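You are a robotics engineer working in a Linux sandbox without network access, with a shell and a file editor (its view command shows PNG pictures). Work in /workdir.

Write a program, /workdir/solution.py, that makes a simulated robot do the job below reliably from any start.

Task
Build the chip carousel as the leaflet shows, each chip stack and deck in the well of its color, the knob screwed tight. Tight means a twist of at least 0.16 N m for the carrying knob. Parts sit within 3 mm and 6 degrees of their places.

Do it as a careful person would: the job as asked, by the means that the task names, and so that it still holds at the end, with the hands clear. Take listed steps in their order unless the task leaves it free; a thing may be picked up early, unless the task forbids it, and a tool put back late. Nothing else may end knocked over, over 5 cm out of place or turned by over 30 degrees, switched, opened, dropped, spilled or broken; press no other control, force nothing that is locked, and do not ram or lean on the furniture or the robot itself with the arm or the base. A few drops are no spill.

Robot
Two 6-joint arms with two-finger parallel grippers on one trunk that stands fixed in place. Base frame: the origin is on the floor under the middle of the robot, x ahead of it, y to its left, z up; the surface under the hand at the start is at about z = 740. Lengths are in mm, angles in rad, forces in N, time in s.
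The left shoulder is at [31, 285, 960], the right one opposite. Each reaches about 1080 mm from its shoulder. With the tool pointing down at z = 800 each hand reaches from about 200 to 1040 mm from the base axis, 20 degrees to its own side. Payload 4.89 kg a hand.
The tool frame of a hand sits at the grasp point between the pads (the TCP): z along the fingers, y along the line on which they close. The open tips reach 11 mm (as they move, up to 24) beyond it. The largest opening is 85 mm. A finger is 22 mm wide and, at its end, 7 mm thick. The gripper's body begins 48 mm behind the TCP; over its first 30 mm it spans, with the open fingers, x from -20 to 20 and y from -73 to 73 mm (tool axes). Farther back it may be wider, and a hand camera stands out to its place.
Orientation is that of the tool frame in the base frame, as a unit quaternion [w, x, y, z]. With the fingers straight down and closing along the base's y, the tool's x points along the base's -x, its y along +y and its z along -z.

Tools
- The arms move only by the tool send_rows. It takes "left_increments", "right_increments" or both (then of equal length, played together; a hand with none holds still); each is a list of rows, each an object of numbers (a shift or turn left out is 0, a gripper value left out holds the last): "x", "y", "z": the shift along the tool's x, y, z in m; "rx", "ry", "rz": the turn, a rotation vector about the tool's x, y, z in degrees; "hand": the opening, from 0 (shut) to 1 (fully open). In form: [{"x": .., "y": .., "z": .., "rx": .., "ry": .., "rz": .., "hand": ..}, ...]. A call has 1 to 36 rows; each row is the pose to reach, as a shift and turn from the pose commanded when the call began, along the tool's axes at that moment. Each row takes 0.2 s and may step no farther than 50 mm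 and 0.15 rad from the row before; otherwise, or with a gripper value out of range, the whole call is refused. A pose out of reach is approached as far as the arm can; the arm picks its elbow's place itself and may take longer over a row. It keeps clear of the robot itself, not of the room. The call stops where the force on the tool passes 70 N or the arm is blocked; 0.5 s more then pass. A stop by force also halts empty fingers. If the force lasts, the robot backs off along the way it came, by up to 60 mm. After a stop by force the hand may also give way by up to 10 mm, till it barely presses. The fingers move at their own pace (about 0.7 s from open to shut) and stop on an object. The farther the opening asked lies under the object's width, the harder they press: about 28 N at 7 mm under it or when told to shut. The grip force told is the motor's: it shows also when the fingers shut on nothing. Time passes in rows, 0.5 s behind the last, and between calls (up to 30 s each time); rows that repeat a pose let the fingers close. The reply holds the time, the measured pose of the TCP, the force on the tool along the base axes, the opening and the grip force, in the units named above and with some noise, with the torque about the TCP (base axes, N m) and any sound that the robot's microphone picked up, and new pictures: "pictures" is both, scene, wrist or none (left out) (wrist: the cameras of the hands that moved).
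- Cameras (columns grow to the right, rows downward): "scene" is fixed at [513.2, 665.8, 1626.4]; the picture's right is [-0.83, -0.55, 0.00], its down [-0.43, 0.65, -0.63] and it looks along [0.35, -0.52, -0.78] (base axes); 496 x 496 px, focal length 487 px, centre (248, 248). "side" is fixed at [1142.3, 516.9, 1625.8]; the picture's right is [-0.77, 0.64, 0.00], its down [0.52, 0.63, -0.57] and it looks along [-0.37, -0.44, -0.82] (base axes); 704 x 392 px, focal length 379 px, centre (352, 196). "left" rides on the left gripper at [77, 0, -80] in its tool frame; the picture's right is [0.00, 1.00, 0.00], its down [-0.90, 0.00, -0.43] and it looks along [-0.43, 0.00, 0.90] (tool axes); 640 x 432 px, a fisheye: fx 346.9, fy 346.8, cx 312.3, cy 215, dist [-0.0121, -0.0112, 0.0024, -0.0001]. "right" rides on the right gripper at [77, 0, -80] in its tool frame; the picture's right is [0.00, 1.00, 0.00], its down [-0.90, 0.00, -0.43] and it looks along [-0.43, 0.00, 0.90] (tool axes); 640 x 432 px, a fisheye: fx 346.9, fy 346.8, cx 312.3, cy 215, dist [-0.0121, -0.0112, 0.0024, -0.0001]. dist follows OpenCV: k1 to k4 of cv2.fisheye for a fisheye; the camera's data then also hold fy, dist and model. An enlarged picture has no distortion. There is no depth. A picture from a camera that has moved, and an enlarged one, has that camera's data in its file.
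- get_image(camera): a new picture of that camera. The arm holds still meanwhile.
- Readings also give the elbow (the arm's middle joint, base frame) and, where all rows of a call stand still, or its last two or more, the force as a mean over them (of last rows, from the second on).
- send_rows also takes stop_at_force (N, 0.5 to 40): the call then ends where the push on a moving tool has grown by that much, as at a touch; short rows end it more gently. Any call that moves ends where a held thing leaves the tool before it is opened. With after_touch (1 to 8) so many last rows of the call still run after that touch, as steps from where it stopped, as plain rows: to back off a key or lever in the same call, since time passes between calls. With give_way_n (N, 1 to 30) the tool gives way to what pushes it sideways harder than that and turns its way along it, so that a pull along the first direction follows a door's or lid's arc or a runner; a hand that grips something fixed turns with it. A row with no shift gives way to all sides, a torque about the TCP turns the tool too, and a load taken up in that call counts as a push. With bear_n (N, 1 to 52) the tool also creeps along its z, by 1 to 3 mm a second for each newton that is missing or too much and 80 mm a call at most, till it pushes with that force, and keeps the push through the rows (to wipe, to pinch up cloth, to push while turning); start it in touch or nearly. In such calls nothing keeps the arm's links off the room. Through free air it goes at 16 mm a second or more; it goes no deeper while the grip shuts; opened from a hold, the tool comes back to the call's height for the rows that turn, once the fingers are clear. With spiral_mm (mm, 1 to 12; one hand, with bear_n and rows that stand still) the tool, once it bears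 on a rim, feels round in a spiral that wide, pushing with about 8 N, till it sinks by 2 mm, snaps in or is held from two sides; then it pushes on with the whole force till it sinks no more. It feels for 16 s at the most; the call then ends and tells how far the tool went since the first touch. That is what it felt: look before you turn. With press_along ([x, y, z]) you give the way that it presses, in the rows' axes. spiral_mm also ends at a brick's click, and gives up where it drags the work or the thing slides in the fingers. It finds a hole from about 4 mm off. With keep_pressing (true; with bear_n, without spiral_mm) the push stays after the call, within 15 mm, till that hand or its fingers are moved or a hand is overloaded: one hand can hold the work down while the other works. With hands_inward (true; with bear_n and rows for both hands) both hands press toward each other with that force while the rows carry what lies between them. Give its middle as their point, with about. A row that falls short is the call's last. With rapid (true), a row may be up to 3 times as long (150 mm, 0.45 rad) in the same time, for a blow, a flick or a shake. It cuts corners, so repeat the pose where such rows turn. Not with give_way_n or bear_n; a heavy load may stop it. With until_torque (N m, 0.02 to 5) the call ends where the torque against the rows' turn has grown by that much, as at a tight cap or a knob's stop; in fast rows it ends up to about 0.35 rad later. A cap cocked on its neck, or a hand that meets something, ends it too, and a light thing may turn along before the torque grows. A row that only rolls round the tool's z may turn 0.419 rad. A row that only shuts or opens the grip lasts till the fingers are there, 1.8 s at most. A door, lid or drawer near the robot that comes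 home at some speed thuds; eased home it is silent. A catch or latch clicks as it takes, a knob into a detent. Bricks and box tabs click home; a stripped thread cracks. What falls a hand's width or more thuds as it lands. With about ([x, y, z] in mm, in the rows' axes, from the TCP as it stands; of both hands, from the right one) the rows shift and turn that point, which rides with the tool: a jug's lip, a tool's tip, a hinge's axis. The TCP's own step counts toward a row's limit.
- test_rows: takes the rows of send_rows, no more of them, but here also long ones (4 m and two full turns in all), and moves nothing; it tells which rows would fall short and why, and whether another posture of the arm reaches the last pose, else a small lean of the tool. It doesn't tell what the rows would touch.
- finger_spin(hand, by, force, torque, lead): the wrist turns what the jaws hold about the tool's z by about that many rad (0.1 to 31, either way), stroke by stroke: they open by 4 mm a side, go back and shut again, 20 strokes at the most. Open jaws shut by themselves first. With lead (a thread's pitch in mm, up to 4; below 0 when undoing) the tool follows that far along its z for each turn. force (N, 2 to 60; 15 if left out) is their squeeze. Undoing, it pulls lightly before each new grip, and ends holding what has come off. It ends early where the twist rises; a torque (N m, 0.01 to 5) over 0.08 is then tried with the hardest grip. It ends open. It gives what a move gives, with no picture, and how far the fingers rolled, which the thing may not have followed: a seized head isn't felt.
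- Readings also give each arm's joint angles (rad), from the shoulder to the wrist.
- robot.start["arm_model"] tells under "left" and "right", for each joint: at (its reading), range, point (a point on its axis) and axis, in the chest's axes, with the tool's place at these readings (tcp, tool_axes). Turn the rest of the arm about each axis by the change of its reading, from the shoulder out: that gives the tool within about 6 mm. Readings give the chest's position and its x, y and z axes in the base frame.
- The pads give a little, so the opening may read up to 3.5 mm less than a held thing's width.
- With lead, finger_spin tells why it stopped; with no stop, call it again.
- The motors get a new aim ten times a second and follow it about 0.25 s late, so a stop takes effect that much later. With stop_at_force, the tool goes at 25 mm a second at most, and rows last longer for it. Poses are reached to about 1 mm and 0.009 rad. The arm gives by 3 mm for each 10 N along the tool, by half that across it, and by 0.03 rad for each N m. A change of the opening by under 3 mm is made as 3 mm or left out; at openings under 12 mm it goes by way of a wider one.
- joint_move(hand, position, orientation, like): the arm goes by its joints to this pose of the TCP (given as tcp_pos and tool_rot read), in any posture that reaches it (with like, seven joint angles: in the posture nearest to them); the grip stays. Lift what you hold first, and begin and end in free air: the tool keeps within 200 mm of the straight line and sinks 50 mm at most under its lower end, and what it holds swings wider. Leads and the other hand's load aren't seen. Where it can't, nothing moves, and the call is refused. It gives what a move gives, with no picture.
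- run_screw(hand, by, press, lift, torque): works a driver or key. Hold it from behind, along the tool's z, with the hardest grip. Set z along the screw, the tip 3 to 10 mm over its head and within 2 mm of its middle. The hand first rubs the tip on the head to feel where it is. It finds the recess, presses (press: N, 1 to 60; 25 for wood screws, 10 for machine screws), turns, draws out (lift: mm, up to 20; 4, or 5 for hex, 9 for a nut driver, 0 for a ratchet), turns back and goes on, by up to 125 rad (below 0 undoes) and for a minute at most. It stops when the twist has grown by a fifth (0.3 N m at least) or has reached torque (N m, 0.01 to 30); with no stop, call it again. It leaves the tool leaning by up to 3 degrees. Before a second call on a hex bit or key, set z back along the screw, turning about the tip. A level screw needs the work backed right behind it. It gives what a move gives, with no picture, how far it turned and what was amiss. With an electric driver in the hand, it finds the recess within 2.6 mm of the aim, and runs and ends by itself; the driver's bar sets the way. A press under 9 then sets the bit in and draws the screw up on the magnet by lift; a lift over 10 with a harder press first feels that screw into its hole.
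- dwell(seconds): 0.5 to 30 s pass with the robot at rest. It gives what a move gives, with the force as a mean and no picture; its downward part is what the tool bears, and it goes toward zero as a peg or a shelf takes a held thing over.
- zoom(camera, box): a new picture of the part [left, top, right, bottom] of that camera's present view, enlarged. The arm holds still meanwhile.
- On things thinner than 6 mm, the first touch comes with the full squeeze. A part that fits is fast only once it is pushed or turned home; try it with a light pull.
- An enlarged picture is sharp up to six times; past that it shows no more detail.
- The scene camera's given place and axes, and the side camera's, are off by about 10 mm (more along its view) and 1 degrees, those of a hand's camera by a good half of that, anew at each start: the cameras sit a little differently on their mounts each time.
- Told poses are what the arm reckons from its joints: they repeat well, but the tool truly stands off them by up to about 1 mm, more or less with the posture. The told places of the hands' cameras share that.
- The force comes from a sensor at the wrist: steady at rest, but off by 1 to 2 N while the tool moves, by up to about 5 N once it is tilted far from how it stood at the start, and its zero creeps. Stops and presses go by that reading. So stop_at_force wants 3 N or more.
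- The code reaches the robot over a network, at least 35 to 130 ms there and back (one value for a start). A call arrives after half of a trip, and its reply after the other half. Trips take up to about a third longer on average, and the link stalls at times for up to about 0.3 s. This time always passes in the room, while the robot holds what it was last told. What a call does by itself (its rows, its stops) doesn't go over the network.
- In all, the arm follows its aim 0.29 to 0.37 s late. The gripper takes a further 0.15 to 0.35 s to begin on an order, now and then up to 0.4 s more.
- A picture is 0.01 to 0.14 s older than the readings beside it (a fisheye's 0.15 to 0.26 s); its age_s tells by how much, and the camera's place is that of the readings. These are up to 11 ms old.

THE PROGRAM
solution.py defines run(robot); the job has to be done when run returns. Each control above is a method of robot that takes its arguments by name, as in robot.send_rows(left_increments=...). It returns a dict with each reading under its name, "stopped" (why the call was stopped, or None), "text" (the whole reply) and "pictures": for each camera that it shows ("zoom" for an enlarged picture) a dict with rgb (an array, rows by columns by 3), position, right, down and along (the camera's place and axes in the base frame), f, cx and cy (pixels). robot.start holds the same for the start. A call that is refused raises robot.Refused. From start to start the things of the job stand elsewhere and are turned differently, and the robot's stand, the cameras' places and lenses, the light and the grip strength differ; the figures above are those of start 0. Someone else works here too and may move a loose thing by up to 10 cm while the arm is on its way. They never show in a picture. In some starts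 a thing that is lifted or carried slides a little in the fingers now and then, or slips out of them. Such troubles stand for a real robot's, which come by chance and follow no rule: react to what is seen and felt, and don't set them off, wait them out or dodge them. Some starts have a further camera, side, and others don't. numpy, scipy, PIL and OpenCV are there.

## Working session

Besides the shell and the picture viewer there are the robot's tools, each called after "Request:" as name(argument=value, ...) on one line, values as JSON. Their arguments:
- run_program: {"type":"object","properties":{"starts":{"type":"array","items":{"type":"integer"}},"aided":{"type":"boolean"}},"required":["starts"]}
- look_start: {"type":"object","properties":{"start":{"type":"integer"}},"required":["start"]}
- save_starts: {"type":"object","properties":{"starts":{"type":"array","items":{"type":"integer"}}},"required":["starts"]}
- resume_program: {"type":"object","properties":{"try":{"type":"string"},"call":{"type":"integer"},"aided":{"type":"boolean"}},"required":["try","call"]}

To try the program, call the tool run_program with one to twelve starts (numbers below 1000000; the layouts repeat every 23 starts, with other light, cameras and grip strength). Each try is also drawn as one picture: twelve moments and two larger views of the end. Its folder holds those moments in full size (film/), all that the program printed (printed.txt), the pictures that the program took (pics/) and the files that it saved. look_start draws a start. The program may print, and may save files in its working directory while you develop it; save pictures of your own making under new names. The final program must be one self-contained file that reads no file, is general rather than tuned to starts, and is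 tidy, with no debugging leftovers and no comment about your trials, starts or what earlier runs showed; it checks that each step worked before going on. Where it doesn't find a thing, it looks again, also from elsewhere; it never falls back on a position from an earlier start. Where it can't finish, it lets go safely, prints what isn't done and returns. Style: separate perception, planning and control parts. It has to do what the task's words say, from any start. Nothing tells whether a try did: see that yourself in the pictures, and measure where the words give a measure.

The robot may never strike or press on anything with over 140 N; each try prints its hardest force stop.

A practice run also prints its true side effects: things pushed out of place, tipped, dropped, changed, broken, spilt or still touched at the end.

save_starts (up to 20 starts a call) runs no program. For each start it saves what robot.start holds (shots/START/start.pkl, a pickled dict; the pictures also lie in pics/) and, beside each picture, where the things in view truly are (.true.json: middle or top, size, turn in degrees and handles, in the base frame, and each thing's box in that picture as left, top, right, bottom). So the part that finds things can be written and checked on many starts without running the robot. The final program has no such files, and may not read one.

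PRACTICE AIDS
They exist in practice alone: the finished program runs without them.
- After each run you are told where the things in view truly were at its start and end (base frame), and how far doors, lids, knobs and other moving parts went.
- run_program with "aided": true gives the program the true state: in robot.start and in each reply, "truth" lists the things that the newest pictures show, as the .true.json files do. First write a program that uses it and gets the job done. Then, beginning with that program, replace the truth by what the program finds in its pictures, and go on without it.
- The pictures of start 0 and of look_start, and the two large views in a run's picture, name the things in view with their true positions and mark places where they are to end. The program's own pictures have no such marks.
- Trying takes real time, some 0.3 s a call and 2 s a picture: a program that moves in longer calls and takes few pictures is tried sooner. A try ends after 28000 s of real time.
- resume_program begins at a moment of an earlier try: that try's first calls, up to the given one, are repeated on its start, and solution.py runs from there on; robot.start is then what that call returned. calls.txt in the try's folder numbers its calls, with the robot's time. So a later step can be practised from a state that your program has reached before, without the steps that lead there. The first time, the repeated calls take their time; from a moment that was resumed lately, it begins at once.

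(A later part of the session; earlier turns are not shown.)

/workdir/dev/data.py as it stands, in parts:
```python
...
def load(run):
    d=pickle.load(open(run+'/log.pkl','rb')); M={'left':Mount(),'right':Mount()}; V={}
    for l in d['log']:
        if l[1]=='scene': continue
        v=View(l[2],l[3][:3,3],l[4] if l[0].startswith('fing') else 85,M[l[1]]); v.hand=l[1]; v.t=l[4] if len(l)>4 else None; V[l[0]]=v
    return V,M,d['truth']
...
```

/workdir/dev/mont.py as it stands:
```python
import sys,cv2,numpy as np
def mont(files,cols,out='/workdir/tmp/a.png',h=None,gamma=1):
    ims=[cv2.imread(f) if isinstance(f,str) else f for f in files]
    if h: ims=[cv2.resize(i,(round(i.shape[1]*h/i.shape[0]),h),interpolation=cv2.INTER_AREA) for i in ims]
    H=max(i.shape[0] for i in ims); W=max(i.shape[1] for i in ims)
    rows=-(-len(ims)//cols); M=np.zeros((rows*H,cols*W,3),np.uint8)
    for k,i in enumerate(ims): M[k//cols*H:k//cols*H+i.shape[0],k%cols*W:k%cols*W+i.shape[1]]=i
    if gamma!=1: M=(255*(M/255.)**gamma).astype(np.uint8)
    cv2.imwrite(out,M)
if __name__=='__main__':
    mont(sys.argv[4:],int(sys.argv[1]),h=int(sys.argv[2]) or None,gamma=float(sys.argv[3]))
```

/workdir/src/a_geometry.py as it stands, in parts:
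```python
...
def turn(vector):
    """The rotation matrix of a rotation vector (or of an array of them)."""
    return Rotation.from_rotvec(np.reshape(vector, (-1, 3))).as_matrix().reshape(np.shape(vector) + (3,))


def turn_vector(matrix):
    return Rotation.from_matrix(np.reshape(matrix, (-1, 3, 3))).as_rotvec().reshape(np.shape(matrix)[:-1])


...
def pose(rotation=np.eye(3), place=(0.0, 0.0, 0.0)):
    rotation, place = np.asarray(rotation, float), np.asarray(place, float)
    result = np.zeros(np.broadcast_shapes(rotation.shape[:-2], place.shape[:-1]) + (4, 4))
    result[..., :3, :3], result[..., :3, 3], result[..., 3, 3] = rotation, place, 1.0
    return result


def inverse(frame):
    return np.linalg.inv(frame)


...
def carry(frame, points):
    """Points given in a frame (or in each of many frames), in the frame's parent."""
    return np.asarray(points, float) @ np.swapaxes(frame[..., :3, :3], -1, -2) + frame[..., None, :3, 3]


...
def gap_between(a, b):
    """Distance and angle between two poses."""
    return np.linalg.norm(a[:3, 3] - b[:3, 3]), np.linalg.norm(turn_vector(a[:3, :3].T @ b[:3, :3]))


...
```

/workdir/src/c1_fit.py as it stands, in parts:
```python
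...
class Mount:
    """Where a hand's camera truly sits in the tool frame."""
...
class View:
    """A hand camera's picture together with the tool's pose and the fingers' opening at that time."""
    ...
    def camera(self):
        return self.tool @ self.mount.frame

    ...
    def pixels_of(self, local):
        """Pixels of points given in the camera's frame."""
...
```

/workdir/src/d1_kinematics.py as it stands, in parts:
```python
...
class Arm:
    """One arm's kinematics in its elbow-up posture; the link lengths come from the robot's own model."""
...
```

```bash
cd /workdir && cat dev/collect.py dev/data.py tmp/t8.py tmp/t11.py tmp/t12.py; cat tmp/o1.txt tmp/o2.txt; ls runs runs/007_start0 2>/dev/null | head -60
```

```text
import pickle
CAM=pose(np.array([[0,1,0],[-.9028,0,-.43],[-.43,0,.9028]]).T,[77,0,-80])
def down(yaw=0,tilt=0): return yawed(yaw)@turn([0,-tilt,0])@TOOL_DOWN
def look_pose(X,dist,yaw,lean):
    R=down(yaw,lean-math.asin(.43)); C=R@CAM[:3,:3]
    return pose(R,np.array(X)-dist*C[:,2]-R@CAM[:3,3])
def project(p,X):
    Y=(np.asarray(X,float)-p['position'])@np.array([p['right'],p['down'],p['along']]).T
    r=np.hypot(Y[0],Y[1])+1e-9; d=np.arctan2(r,Y[2])/r
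    return p['cx']+p['f']*d*Y[0],p['cy']+p['f']*d*Y[1]
def run(robot):
    last=dict(robot.start); arms={h:Arm(h,last) for h in('left','right')}; log=[]; truth={}
    def call(name,**k):
        r=getattr(robot,name)(**k); last.update(r)
        for t in r.get('truth') or []: truth[(t['name'],tuple(t['centre']))]=t
        return r
    def T(h):
        q=last[h+'_tool_rot']; return pose(Rotation.from_quat([*q[1:],q[0]]).as_matrix(),last[h+'_tcp_pos'])
    def path(h,G):
        a=arms[h]; q0=a.solve(T(h))[0]; q1,ok=a.solve(G)
        if not ok: return None
        for n in range(2,100):
            P=a.forward(q0+(q1-q0)*np.linspace(0,1,n)[:,None])[0]
            g=np.array([gap_between(P[i],P[i+1]) for i in range(n-1)])
            if g[:,0].max()<44 and g[:,1].max()<.135: return list(P[1:])+[G,G]
    def go(h,G):
        P=path(h,G)
        if P is None: print('unreachable',G[:3,3]); return False
        while P:
            D=inverse(T(h))@np.array(P[:36]); P=P[36:]
            r=call('send_rows',**{h+'_increments':[dict(zip(('x','y','z','rx','ry','rz'),map(float,[*d[:3,3]/1000,*np.degrees(turn_vector(d[:3,:3]))]))) for d in D]})
            if r['stopped']: print(r['text'])
        if gap_between(T(h),G)[0]>3: print('short',h,G[:3,3],last['text'])
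        return True
    def keep(h,n,p): log.append((n,h,p,T(h) if h!='scene' else None))
    def pic(h,n): p=call('get_image',camera=h)['pictures'][h]; keep(h,n,p); return p
    def zoom(h,n,X,half):
        C=T(h)@CAM; p=dict(position=C[:3,3],right=C[:3,0],down=C[:3,1],along=C[:3,2],f=346.9,cx=312.3,cy=215)
        u,v=project(p,X); w=half/np.linalg.norm(X-C[:3,3])*347
        keep(h,n,call('zoom',camera=h,box=[int(b) for b in(u-w,v-w,u+w,v+w)])['pictures']['zoom'])
    park={h:pose(down(s*.3),[450,s*500,1080]) for h,s in(('left',1),('right',-1))}
    go('left',park['left'])
    for h,ys in(('right',(-250,0)),('left',(150,450))):
        for i,(x,y,t) in enumerate([(560,ys[0],0),(790,ys[0],.2),(790,ys[1],.2),(560,ys[1],0)]):
            if go(h,pose(down(0,t),[x,y,1070])): pic(h,f'survey{h}{i}')
        th=list(truth.values())
        tg=[t for t in th if t['name']=='chip drum'][0] if h=='left' else min([t for t in th if t['name'] in('chip stack','card deck')],key=lambda t:np.hypot(t['centre'][0]-580,t['centre'][1]+250)); X=np.array([*tg['centre'][:2],780.])
        b=math.atan2(X[1]-arms[h].base[1],X[0]-60)
        for i,(yaw,lean,dist) in enumerate([(-1.3,.55,340),(0,.8,330),(0,.3,330),(1.3,.55,340),(2.5,.45,340),(0.6,.6,400)]):
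            if go(h,look_pose(X,dist,b+yaw*(1 if h=='left' else -1),lean)): zoom(h,f'cal{h}{i}',X,115 if h=='left' else 70); log[-1]+=(tg,)
        for i,t in enumerate(th):
            X=np.array(t['centre'])
            if t['name'] in('leaflet','chip drum') or (h=='right')!=(X[1]<0): continue
            b=math.atan2(X[1]-arms[h].base[1],X[0]-60)
            for lean in(.3,.45,.6,.75,.9):
                G=look_pose(X,330,b+(-.6,0,.6)[i%3],lean)
                if arms[h].solve(G)[1] and G[2,3]>925 and (t['name']!='carousel foot' or G[2,3]>960):
                    go(h,G); zoom(h,f'near{i} {t["name"]}',X,max(t['size'])*.6+15); log[-1]+=(t,); break
        go(h,pose(down(),[520,-330 if h=='right' else 330,1000]))
        for w in(85,30):
            call('send_rows',**{h+'_increments':[dict(hand=w/85)]}); call('dwell',seconds=.5)
            keep(h,f'fing{h}{w}',call('zoom',camera=h,box=[130,70,490,430] if w==85 else [210,200,420,410])['pictures']['zoom']); log[-1]+=(last[h+'_gripper_width'],)
        call('send_rows',**{h+'_increments':[dict(hand=1)]})
        go(h,park[h])
    pic('scene','scene')
    pickle.dump(dict(log=log,truth=list(truth.values())),open('log.pkl','wb'))
import pickle,glob,sys,os,time
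sys.path.insert(0,'/workdir/dev')
from mont import mont
for f in sorted(glob.glob('/workdir/src/[a-d]*.py')): exec(compile(open(f).read(),f,'exec'))
np.set_printoptions(precision=2,suppress=True,linewidth=200)
SH={'carousel foot':FOOT,'ball race':RACE,'chip drum':DRUM,'card deck':DECK,'chip stack':STACK,'deck cover':COVER,'carrying knob':KNOB}
def tframe(t):
    c=np.array(t['centre']); a=math.radians(t['yaw'])
    if t['name']=='chip stack':
        if t['tilt']<45: return pose(yawed(a),c)
        return pose(yawed(a)@turn([np.pi/2,0,0]),[*c[:2],759.4]) if 0 else pose(yawed(a+STACKYAW)@turn([0,np.pi/2,0]),[*c[:2],759.4])
    if t['name']=='card deck': return pose(yawed(a),[*c[:2],785.5])
    return pose(yawed(a),[*c[:2],740])
STACKYAW=np.pi/2
def load(run):
    d=pickle.load(open(run+'/log.pkl','rb')); M={'left':Mount(),'right':Mount()}; V={}
    for l in d['log']:
        if l[1]=='scene': continue
        v=View(l[2],l[3][:3,3],l[4] if l[0].startswith('fing') else 85,M[l[1]]); v.hand=l[1]; v.t=l[4] if len(l)>4 else None; V[l[0]]=v
    return V,M,d['truth']
def blockers(truth,t): return [s.moved(tframe(o)) for o in truth if o['name'] in SH and o['centre']!=t['centre'] for s in SH[o['name']].solids]
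def draw(v,items,scale=1,gamma=.7,bl=(),past=False):
    im=cv2.resize((255*(v.rgb[:,:,::-1]/255.)**gamma).astype(np.uint8),None,fx=scale,fy=scale,interpolation=cv2.INTER_CUBIC)
    for sh,fr in items:
        s=EdgeScan(v,sh,fr,1.5,bl,past).match(.4)
        ok=(np.abs(s.found)<.7+.35/s.mm)&(s.weight>.3)
        for u,o in zip((s.pixels+.5)*scale-.5,ok):
            cv2.circle(im,(int(round(u[0]*16)),int(round(u[1]*16))),14,(0,255,0) if o else (0,0,255),-1,cv2.LINE_AA,4)
    return im
def mdelta(m):
    D=inverse(CAMERA_MOUNT)@m.frame; return np.r_[D[:3,3],turn_vector(D[:3,:3])*1000]
RUNS=sorted(glob.glob('/workdir/runs/007_*'))
def loadcal(run):
    V,M,truth=load(run); mounts=pickle.load(open('/workdir/tmp/mounts.pkl','rb'))
    for h in M: M[h].frame=mounts[run,h]
    return V,M,truth

def allparts():
    return [Part('drum',DRUM),Part('foot',FOOT),Part('leaflet',LEAFLET),Part('cover',COVER)]+[Part(c+' deck',DECK,c) for c in SLOTS]+[Part(c+' stack',STACK,c) for c in('red','blue','green','yellow','black','white')]+[Part('race',RACE),Part('knob',KNOB)]
def leafframe(t): return pose(yawed(math.radians(t['yaw'])),[*t['centre'][:2],740])@pose(place=[0,-96.5,0])
def err(p,f,truth):
    c=[(np.linalg.norm(((leafframe(t) if p.shape is LEAFLET else tframe(t))[:3,3]-f[:3,3])),i) for i,t in enumerate(truth) if SH.get(t['name'],LEAFLET if t['name']=='leaflet' else None) is p.shape]
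    return min(c) if c else (-1,-1)
exec(open('/workdir/dev/data.py').read())
W={}
for r in RUNS[:int(sys.argv[1])]:
    V,M,truth=loadcal(r); t0=time.time(); maps=[ToneMap(V[k]) for k in V if k.startswith('survey')]
    solids=[]; out=[]; P=allparts()
    for p in P:
        p.frame=identify(maps,p,solids); solids+=p.solids
        if p.shape is LEAFLET:
            for m in maps: m.mask(p.solids)
        out.append(f'{p.name[:7]} {err(p,p.frame,truth)[0]:.1f}/{LOG[-1][1]:.2f}' if p.frame is not None else '!!'+p.name)
    print(r[-2:],f'{time.time()-t0:.0f}s','|'.join(out))
exec(open('/workdir/dev/data.py').read())
import json
def layout(n):
    st=pickle.load(open(f'/workdir/shots/{n}/start.pkl','rb')); T={}
    for f in glob.glob(f'/workdir/shots/{n}/**/*.true.json',recursive=True):
        j=json.load(open(f)); j=j if isinstance(j,list) else j.get('things',j)
        for t in j: T[t['name'],tuple(t['centre'])]=t
    return st,list(T.values())
if __name__=='__main__':
    print(len(hand_points(55)))
    for n in range(23):
        st,T=layout(n); print(n,len(T),[t['centre'][:2] for t in T if t['name'] in('leaflet','carousel foot')],end=' | ')
__name__='x'; exec(open('/workdir/tmp/t11.py').read())
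LF={int(r[-2:])%23:[t for t in pickle.load(open(r+'/log.pkl','rb'))['truth'] if t['name']=='leaflet'] for r in RUNS}
rng=np.random.default_rng(0)
for n in map(int,sys.argv[1:]):
    st,T=layout(n); t0=time.time(); arms=[Arm(h,st) for h in('left','right')]
    cols=['white','red','blue','green','yellow','black']; dc=['red','blue']; P=[]
    for t in T:
        if t['name']=='leaflet': continue
        sh=SH[t['name']]; p=Part(t['name'].split()[1][:4],sh,cols.pop() if sh is STACK else dc.pop() if sh is DECK else None); p.frame=tframe(t)
        if sh is STACK and rng.random()<.5: p.frame=p.frame@pose(OVERTURNED)
        P.append(p)
    foot=[p for p in P if p.shape is FOOT][0]; P.remove(foot)
    lt=[t for t in T if t['name']=='leaflet'] or LF.get(n) or [dict(yaw=-90,centre=[max(foot.frame[0,3]+335,max(p.frame[0,3] for p in P if abs(p.frame[1,3]-foot.frame[1,3])<250)+135),foot.frame[1,3]])]
    leaf=Part('l',LEAFLET); leaf.frame=leafframe(lt[0])
    outline=cv2.convexHull(np.float32([p.frame[:2,3] for p in P+[foot]]))[:,0]
    pl=Planner(arms,outline); members=[(FOOT,pose())]; car=foot; out=[]; worst=0
    for p in sorted(P,key=lambda p:[RACE,DRUM,DECK,STACK,COVER,KNOB].index(p.shape)):
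        s=p.name+':'
        for k in range(4):
            solids=[x for q in P+[car,leaf] if q is not p for x in q.solids]; t1=time.time()
            tr=pl.next_transfer(p,p.frame,car.frame,solids); worst=max(worst,time.time()-t1)
            if tr is None: s+='FAIL'+str(p.frame[:2,3]); break
            arm=arms[tr.side=='right']; hold=inverse(tr.pick)@tr.start; place=tr.end@inverse(hold)
            rt=Reach(arm,solids,tr.grip.width,carry(hold,p.shape.skin[::3])).route(shifted(tr.pick,tr.pick_rise*UP),shifted(place,tr.end_rise*UP))
            s+=f'{tr.side[0].upper()}{np.degrees(tilt_of(tr.pick)):.0f}/{np.degrees(tilt_of(place)):.0f}'+('' if rt is not None else 'NOROUTE')+('>' if not tr.is_final else '')
            p.frame=tr.end
            if tr.is_final: break
        P.remove(p)
        if p.shape is DRUM and tr: car.frame=shifted(p.frame,-28*UP)
        members.append((p.shape,seat_of(p).frame)); car.shape=Assembly(members); out.append(s)
    print(n,f'{time.time()-t0:.0f}s/{worst:.0f}',' '.join(out),flush=True)
0 19s/6 race:L40/40 drum:L0/0 deck:L20/20 deck:R0/0>L10/10 stac:L30/60>L0/0 stac:L40/50>L10/10 stac:R50/40>L0/0 stac:L40/50>L0/0 stac:L40/50>L0/0 stac:R10/10>L50/40>L0/0 cove:L0/0 knob:L30/30>L0/0
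2 19s/2 race:L40/40 drum:L0/0 deck:L0/0 deck:R0/0 stac:L40/50>L0/0 stac:R45/45>L0/0 stac:R40/50>L0/0 stac:R45/45>L0/0 stac:L30/60>L0/0 stac:R30/60>L0/0 cove:L0/0 knob:L0/0
4 20s/5 race:L40/40 drum:L0/0 deck:L0/0 deck:L20/20 stac:L30/60>L0/0 stac:L40/50>L0/0 stac:L10/10>L45/45>L0/0 stac:L10/10>L45/45>L0/0 stac:L45/45>L0/0 stac:L40/50>L0/0 cove:L0/0 knob:L0/0
6 20s/4 race:L40/40 drum:L0/0 deck:L0/0 deck:L0/0 stac:L45/45>L0/0 stac:L10/10>L40/50>L0/0 stac:L35/55>L0/0 stac:L0/0>L45/45>L0/0 stac:L45/45>L0/0 stac:L40/50>L0/0 cove:L0/0 knob:L0/0
8 9s/1 race:L40/40 drum:L0/0 deck:L20/20 deck:R20/20>L0/0 stac:L45/45>L10/10 stac:L45/45>L0/0 stac:L40/50>L0/0 stac:FAIL[1011.   72.] stac:L45/45>L0/0 stac:L45/45>L0/0 cove:L10/10 knob:L0/0
10 19s/6 race:L40/40 drum:L0/0 deck:L0/0 deck:L0/0 stac:L30/60>L0/0 stac:R30/60>L0/0 stac:L45/45>L0/0 stac:L40/50>L0/0 stac:L35/55>L0/0 stac:R20/20>L45/45>L0/0 cove:L0/0 knob:L0/0
12 19s/5 race:L40/40 drum:L0/0 deck:L0/0 deck:L20/20 stac:L30/60>L0/0 stac:R50/40>L0/0 stac:L40/50>L0/0 stac:L0/0>L45/45>L0/0 stac:L40/50>L0/0 stac:L30/60>L0/0 cove:L0/0 knob:L0/0
14 19s/6 race:L40/40 drum:L0/0 deck:L10/10 deck:L0/0 stac:L45/45>L0/0 stac:R30/60>L10/10 stac:L40/50>L0/0 stac:R20/20>L45/45>L0/0 stac:R35/55>L0/0 stac:R30/60>L0/0 cove:L0/0 knob:L0/0
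16 28s/8 race:L40/40 drum:L0/0 deck:L0/0 deck:L0/0 stac:L40/50>L0/0 stac:R45/45>L0/0 stac:L40/50>L0/0 stac:L0/0>L45/45>L0/0 stac:L40/50>L0/0 stac:L10/10>L45/45>L0/0 cove:L0/0 knob:L0/0
18 27s/5 race:L40/40 drum:L0/0 deck:L0/0 deck:L0/0 stac:L40/50>L0/0 stac:L30/30>L45/45>L0/0 stac:R35/55>L0/0 stac:R45/45>L45/45>L0/0 stac:R40/50>L0/0 stac:L10/10>L45/45>L0/0 cove:L0/0 knob:L0/0
20 17s/3 race:L40/40 drum:L0/0 deck:R20/20 deck:L0/0 stac:L40/50>L0/0 stac:L20/20>L45/45>L0/0 stac:R40/50>L0/0 stac:L40/50>L10/10 stac:R35/55>L0/0 stac:L0/0>L45/45>L0/0 cove:L10/10 knob:L10/10>L0/0
22 17s/5 race:L40/40 drum:L0/0 deck:L0/0 deck:L0/0 stac:R35/55>L0/0 stac:R40/50>L10/10 stac:R40/50>L0/0 stac:R45/45>L0/0 stac:R0/0>R45/45>L0/0 stac:L35/55>L0/0 cove:L0/0 knob:L0/0
1 22s/5 race:L40/40 drum:L0/0 deck:L0/0 deck:L10/10 stac:L40/50>L0/0 stac:L45/45>L0/0 stac:R0/0>L45/45>L0/0 stac:R0/0>L45/45>L0/0 stac:L35/55>L0/0 stac:R45/45>L0/0 cove:L0/0 knob:L0/0
3 19s/5 race:L40/40 drum:L0/0 deck:L0/0 deck:L0/0 stac:L45/45>L0/0 stac:R30/60>L0/0 stac:R40/50>L0/0 stac:L40/50>L0/0 stac:L0/0>L45/45>L0/0 stac:R50/40>L0/0 cove:L0/0 knob:L0/0
5 19s/5 race:L40/40 drum:L0/0 deck:R10/10 deck:L0/0 stac:R40/50>L0/0 stac:R30/30>L45/45>L0/0 stac:L45/45>L0/0 stac:L40/50>L0/0 stac:L40/50>L0/0 stac:L40/50>L0/0 cove:L0/0 knob:L10/10NOROUTE>L0/0
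7 10s/1 race:L40/40 drum:L0/0 deck:L0/0 deck:R0/0>L0/0 stac:R40/50>L10/10 stac:R40/50>L10/10 stac:FAIL[961. -73.] stac:L45/45>L0/0 stac:R30/60>L0/0 stac:L50/40>L0/0 cove:L20/20 knob:R0/0
9 27s/5 race:L40/40 drum:L0/0 deck:L10/10 deck:L10/10 stac:L35/55>L0/0 stac:R35/35>L45/45>L0/0 stac:R45/45>L0/0 stac:L10/10>L45/45>L0/0 stac:R0/0>R50/40>L0/0 stac:R40/50>L0/0 cove:L0/0 knob:L0/0
11 22s/6 race:L40/40 drum:L0/0 deck:L10/10 deck:L0/0 stac:R10/10>L50/40>L0/0 stac:R40/50>L0/0 stac:R40/50>L0/0 stac:L10/10>L45/45>L0/0 stac:L40/50>L0/0 stac:L40/50>L0/0 cove:L10/10 knob:L20/20>L0/0
13 17s/5 race:L40/40 drum:L0/0 deck:L0/0 deck:R0/0 stac:R40/50>L0/0 stac:R45/45>L0/0 stac:R30/60>L10/10 stac:R0/0>R45/45>L10/10 stac:L40/50>L0/0 stac:L40/50>L0/0 cove:L0/0 knob:L0/0
15 23s/4 race:L40/40 drum:L0/0 deck:R30/30>L0/0 deck:L0/0 stac:L40/50>L0/0 stac:L0/0>L45/45>L0/0 stac:R40/50>L10/10 stac:R50/50>R40/50>L10/10 stac:R45/45>L0/0 stac:L20/20>L45/45>L0/0 cove:L10/10 knob:R0/0>L0/0
17 15s/1 race:L40/40 drum:L0/0 deck:R50/50>L0/0 deck:L0/0 stac:L40/50>L0/0 stac:R40/40>L45/45>L0/0 stac:L35/55>L0/0 stac:L45/45>L0/0 stac:L30/60>L0/0 stac:L40/50>L0/0 cove:L10/10 knob:R10/10>L0/0
19 17s/4 race:L40/40 drum:L0/0 deck:L20/20 deck:L10/10 stac:L35/55>L0/0 stac:L40/50>L0/0 stac:L0/0>L45/45>L0/0 stac:L45/45>L0/0 stac:R40/50>L0/0 stac:L30/60>L0/0 cove:L0/0 knob:L0/0
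21 19s/6 race:L40/40 drum:L0/0 deck:L20/20 deck:L0/0 stac:L40/50>L0/0 stac:L45/45>L0/0 stac:L30/60>L0/0 stac:R45/45>L0/0 stac:L30/60>L0/0 stac:L10/10>L50/40>L0/0 cove:L0/0 knob:L10/10>L0/0
runs:
003_start0
004_start0
005_start0
006_start23
007_start24
007_start25
007_start26
007_start27
007_start28
007_start29
007_start30
007_start31
007_start32
007_start38
007_start40
007_start41
```

View /workdir/start0/pics/000_scene.png

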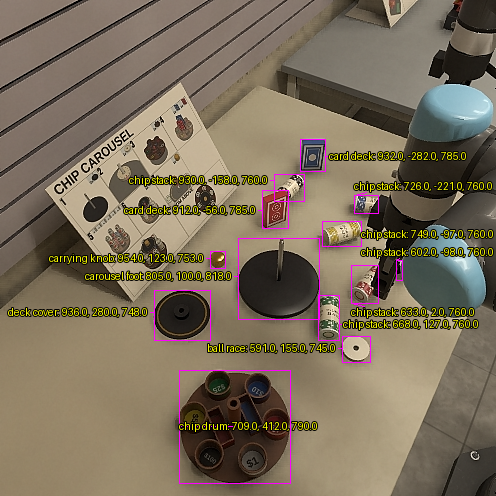

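```bash
cd /workdir && cat > src/e_control.py <<'EOF'


# ======================================================================================================
# Control
# ======================================================================================================

class Trouble(Exception):
    """A step didn't work out."""


def straight(start, goal, step):
    """Poses on the straight line to the goal, at most a step apart."""
    distance, angle = gap_between(start, goal)
    count = math.ceil(max(distance / step, angle / 0.08, 1))
    shares = np.arange(1, count + 1) / count
    return pose(start[:3, :3] @ turn(np.outer(shares, turn_vector(start[:3, :3].T @ goal[:3, :3]))),
                start[:3, 3] + np.outer(shares, goal[:3, 3] - start[:3, 3]))


class Hand:
    """One arm with its gripper and its camera. While it holds a part, hold is that part's pose in the tool frame."""

    MOST_ROWS, TOUCH, SQUEEZE = 36, 4.0, 9.0

    def __init__(self, robot, side, readings):
        self.robot, self.side, self.readings = robot, side, readings
        self.arm, self.mount = Arm(side, robot.start), Mount()
        self.part = self.hold = self.width = None

    def call(self, name, **arguments):
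        reply = getattr(self.robot, name)(**arguments)
        self.readings.update(reply)
        return reply

    def reading(self, name):
        return np.array(self.readings[f"{self.side}_{name}"], float)

    @property
    def tool(self):
        w, *xyz = self.reading("tool_rot")
        return pose(Rotation.from_quat([*xyz, w]).as_matrix(), self.reading("tcp_pos"))

    @property
    def opening(self):
        return float(np.clip(self.reading("gripper_width"), 0, FULL_OPENING))

    def send(self, rows, **options):
        """Run rows; returns why they were stopped, or None."""
        stopped = self.call("send_rows", **{f"{self.side}_increments": rows}, **options)["stopped"]
        if self.part and self.opening < self.width - self.SQUEEZE / 2:
            part, self.part = self.part, None
            part.frame = None
            raise Trouble("it slipped out of the fingers")
        if self.part:
            self.part.frame = self.tool @ self.hold
        return stopped

    def follow(self, tools, **options):
        """Move through the poses and come to rest; returns why the move was stopped, or None."""
        tools = np.concatenate([tools, tools[-1:], tools[-1:]])
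        for batch in np.array_split(tools, math.ceil(len(tools) / self.MOST_ROWS)):
            steps = inverse(self.tool) @ batch
            values = np.c_[steps[:, :3, 3] / 1000, np.degrees(turn_vector(steps[:, :3, :3]))]
            stopped = self.send([dict(zip(("x", "y", "z", "rx", "ry", "rz"), row)) for row in values.tolist()], **options)
            if stopped:
                return stopped
        return None

    def move(self, tools):
        """Move through free air."""
        stopped = self.follow(tools)
        if stopped or gap_between(self.tool, tools[-1])[0] > 8:
            raise Trouble(f"the {self.side} arm fell short of its goal ({stopped})")

    def glide(self, goal, step=20.0):
        self.move(straight(self.tool, goal, step))

    def feel_to(self, goal, step):
        """Move in a straight line, no farther than to a touch; returns whether there was one."""
        return bool(self.follow(straight(self.tool, goal, step), stop_at_force=self.TOUCH))

    def feel_for_hole(self):
        """Bear down and feel round in a spiral till the held part sinks."""
        self.send([{}] * 3, bear_n=8, spiral_mm=5, press_along=(-self.tool[2, :3]).tolist())

    def open_to(self, opening):
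        self.part = None
        for _ in range(2):
            if abs(self.opening - opening) > 2.5:
                self.send([{"hand": min(opening / FULL_OPENING, 1.0)}])

    def grip(self, part, width):
        """Shut the fingers on a part, which they centre between them."""
        for _ in range(2):
            self.send([{"hand": (width - self.SQUEEZE) / FULL_OPENING}])
        if not -4.0 < self.opening - width < 3.0:
            raise Trouble(f"the fingers shut to {self.opening:.0f} mm instead of {width:.0f} mm")
        self.part, self.width, self.hold = part, self.opening, inverse(self.tool) @ part.frame
        self.hold[1, 3] -= carry(self.hold, [part.shape.middle])[0, 1]

    def picture(self):
        picture = self.call("get_image", camera=self.side)["pictures"][self.side]
        return View(picture, self.reading("tcp_pos"), self.opening, self.mount)

    def close_up(self, points):
        """An enlarged picture of the points, or of as many as the camera has in view."""
        lens = View(self.robot.start["pictures"][self.side], np.zeros(3), self.opening, self.mount)
        pixels = np.clip(lens.pixels_of(carry(inverse(self.tool @ self.mount.frame), points)), 0, lens.size)
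        half = np.clip(np.ptp(pixels, axis=0).max() * 0.55 + 12, 50, lens.size.min() / 2)
        middle = np.clip((pixels.min(axis=0) + pixels.max(axis=0)) / 2, half, lens.size - half)
        reply = self.call("zoom", camera=self.side, box=[int(edge) for edge in (*(middle - half), *(middle + half))])
        return View(reply["pictures"]["zoom"], self.reading("tcp_pos"), self.opening, self.mount)
EOF
python3 - <<'EOF'
import pickle
s=pickle.load(open('/workdir/shots/0/start.pkl','rb'))
print(s.keys()); p=s['pictures']['left']; print({k:v for k,v in p.items() if k!='rgb'})
d=pickle.load(open('/workdir/runs/007_start24/log.pkl','rb'))
print([t for t in d['truth']][:4])
EOF
cat runs/007_start24/calls.txt | head -20; ls runs/007_start24
```

```text
dict_keys(['stopped', 'text', 'time', 'left_tcp_pos', 'left_tool_rot', 'left_wrist_force', 'left_wrist_torque', 'left_gripper_width', 'left_grasp_force', 'left_joint angles', 'left_elbow', 'right_tcp_pos', 'right_tool_rot', 'right_wrist_force', 'right_wrist_torque', 'right_gripper_width', 'right_grasp_force', 'right_joint angles', 'right_elbow', 'chest position', 'chest axes', 'pictures', 'arm_model'])
{'position': array([ 497. ,  173.5, 1119. ]), 'right': array([ 0.0013,  1.    , -0.0018]), 'down': array([ 9.032e-01, -4.000e-04,  4.294e-01]), 'along': array([ 0.4294, -0.0022, -0.9032]), 'f': 346.9, 'cx': 312.3, 'cy': 215.0, 'fy': 346.8, 'dist': array([-0.0121, -0.0112,  0.0024, -0.0001]), 'model': 'fisheye', 'age_s': 0.177}
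[{'name': 'carousel foot', 'centre': [705.0, 50.0, 818.0], 'size': [180.0, 180.0, 156.0], 'yaw': -90.0, 'tilt': 0, 'foot_top_z': [740.0, 896.0]}, {'name': 'ball race', 'centre': [587.0, 228.0, 745.0], 'size': [52.0, 52.0, 10.0], 'yaw': 169.0, 'tilt': 0, 'foot_top_z': [740.0, 750.0]}, {'name': 'chip stack', 'centre': [512.0, 30.0, 760.0], 'size': [39.0, 39.0, 83.0], 'yaw': -14.0, 'tilt': 90, 'foot_top_z': [740.0, 779.0]}, {'name': 'chip stack', 'centre': [866.0, 51.0, 760.0], 'size': [39.0, 39.0, 83.0], 'yaw': 169.0, 'tilt': 90, 'foot_top_z': [740.0, 779.0]}]
1 3.1 s send_rows
2 4.6 s send_rows
3 4.6 s get_image
4 6.9 s send_rows
5 7.0 s get_image
6 9.3 s send_rows
7 9.3 s get_image
8 11.6 s send_rows
9 11.7 s get_image
10 15.4 s send_rows
11 15.4 s zoom
12 18.6 s send_rows
13 18.6 s zoom
14 20.5 s send_rows
15 20.6 s zoom
16 23.7 s send_rows
17 23.7 s zoom
18 26.6 s send_rows
19 26.7 s zoom
20 30.8 s send_rows
calls.txt
film
film.png
log.pkl
pics
printed.txt
solution.py
```

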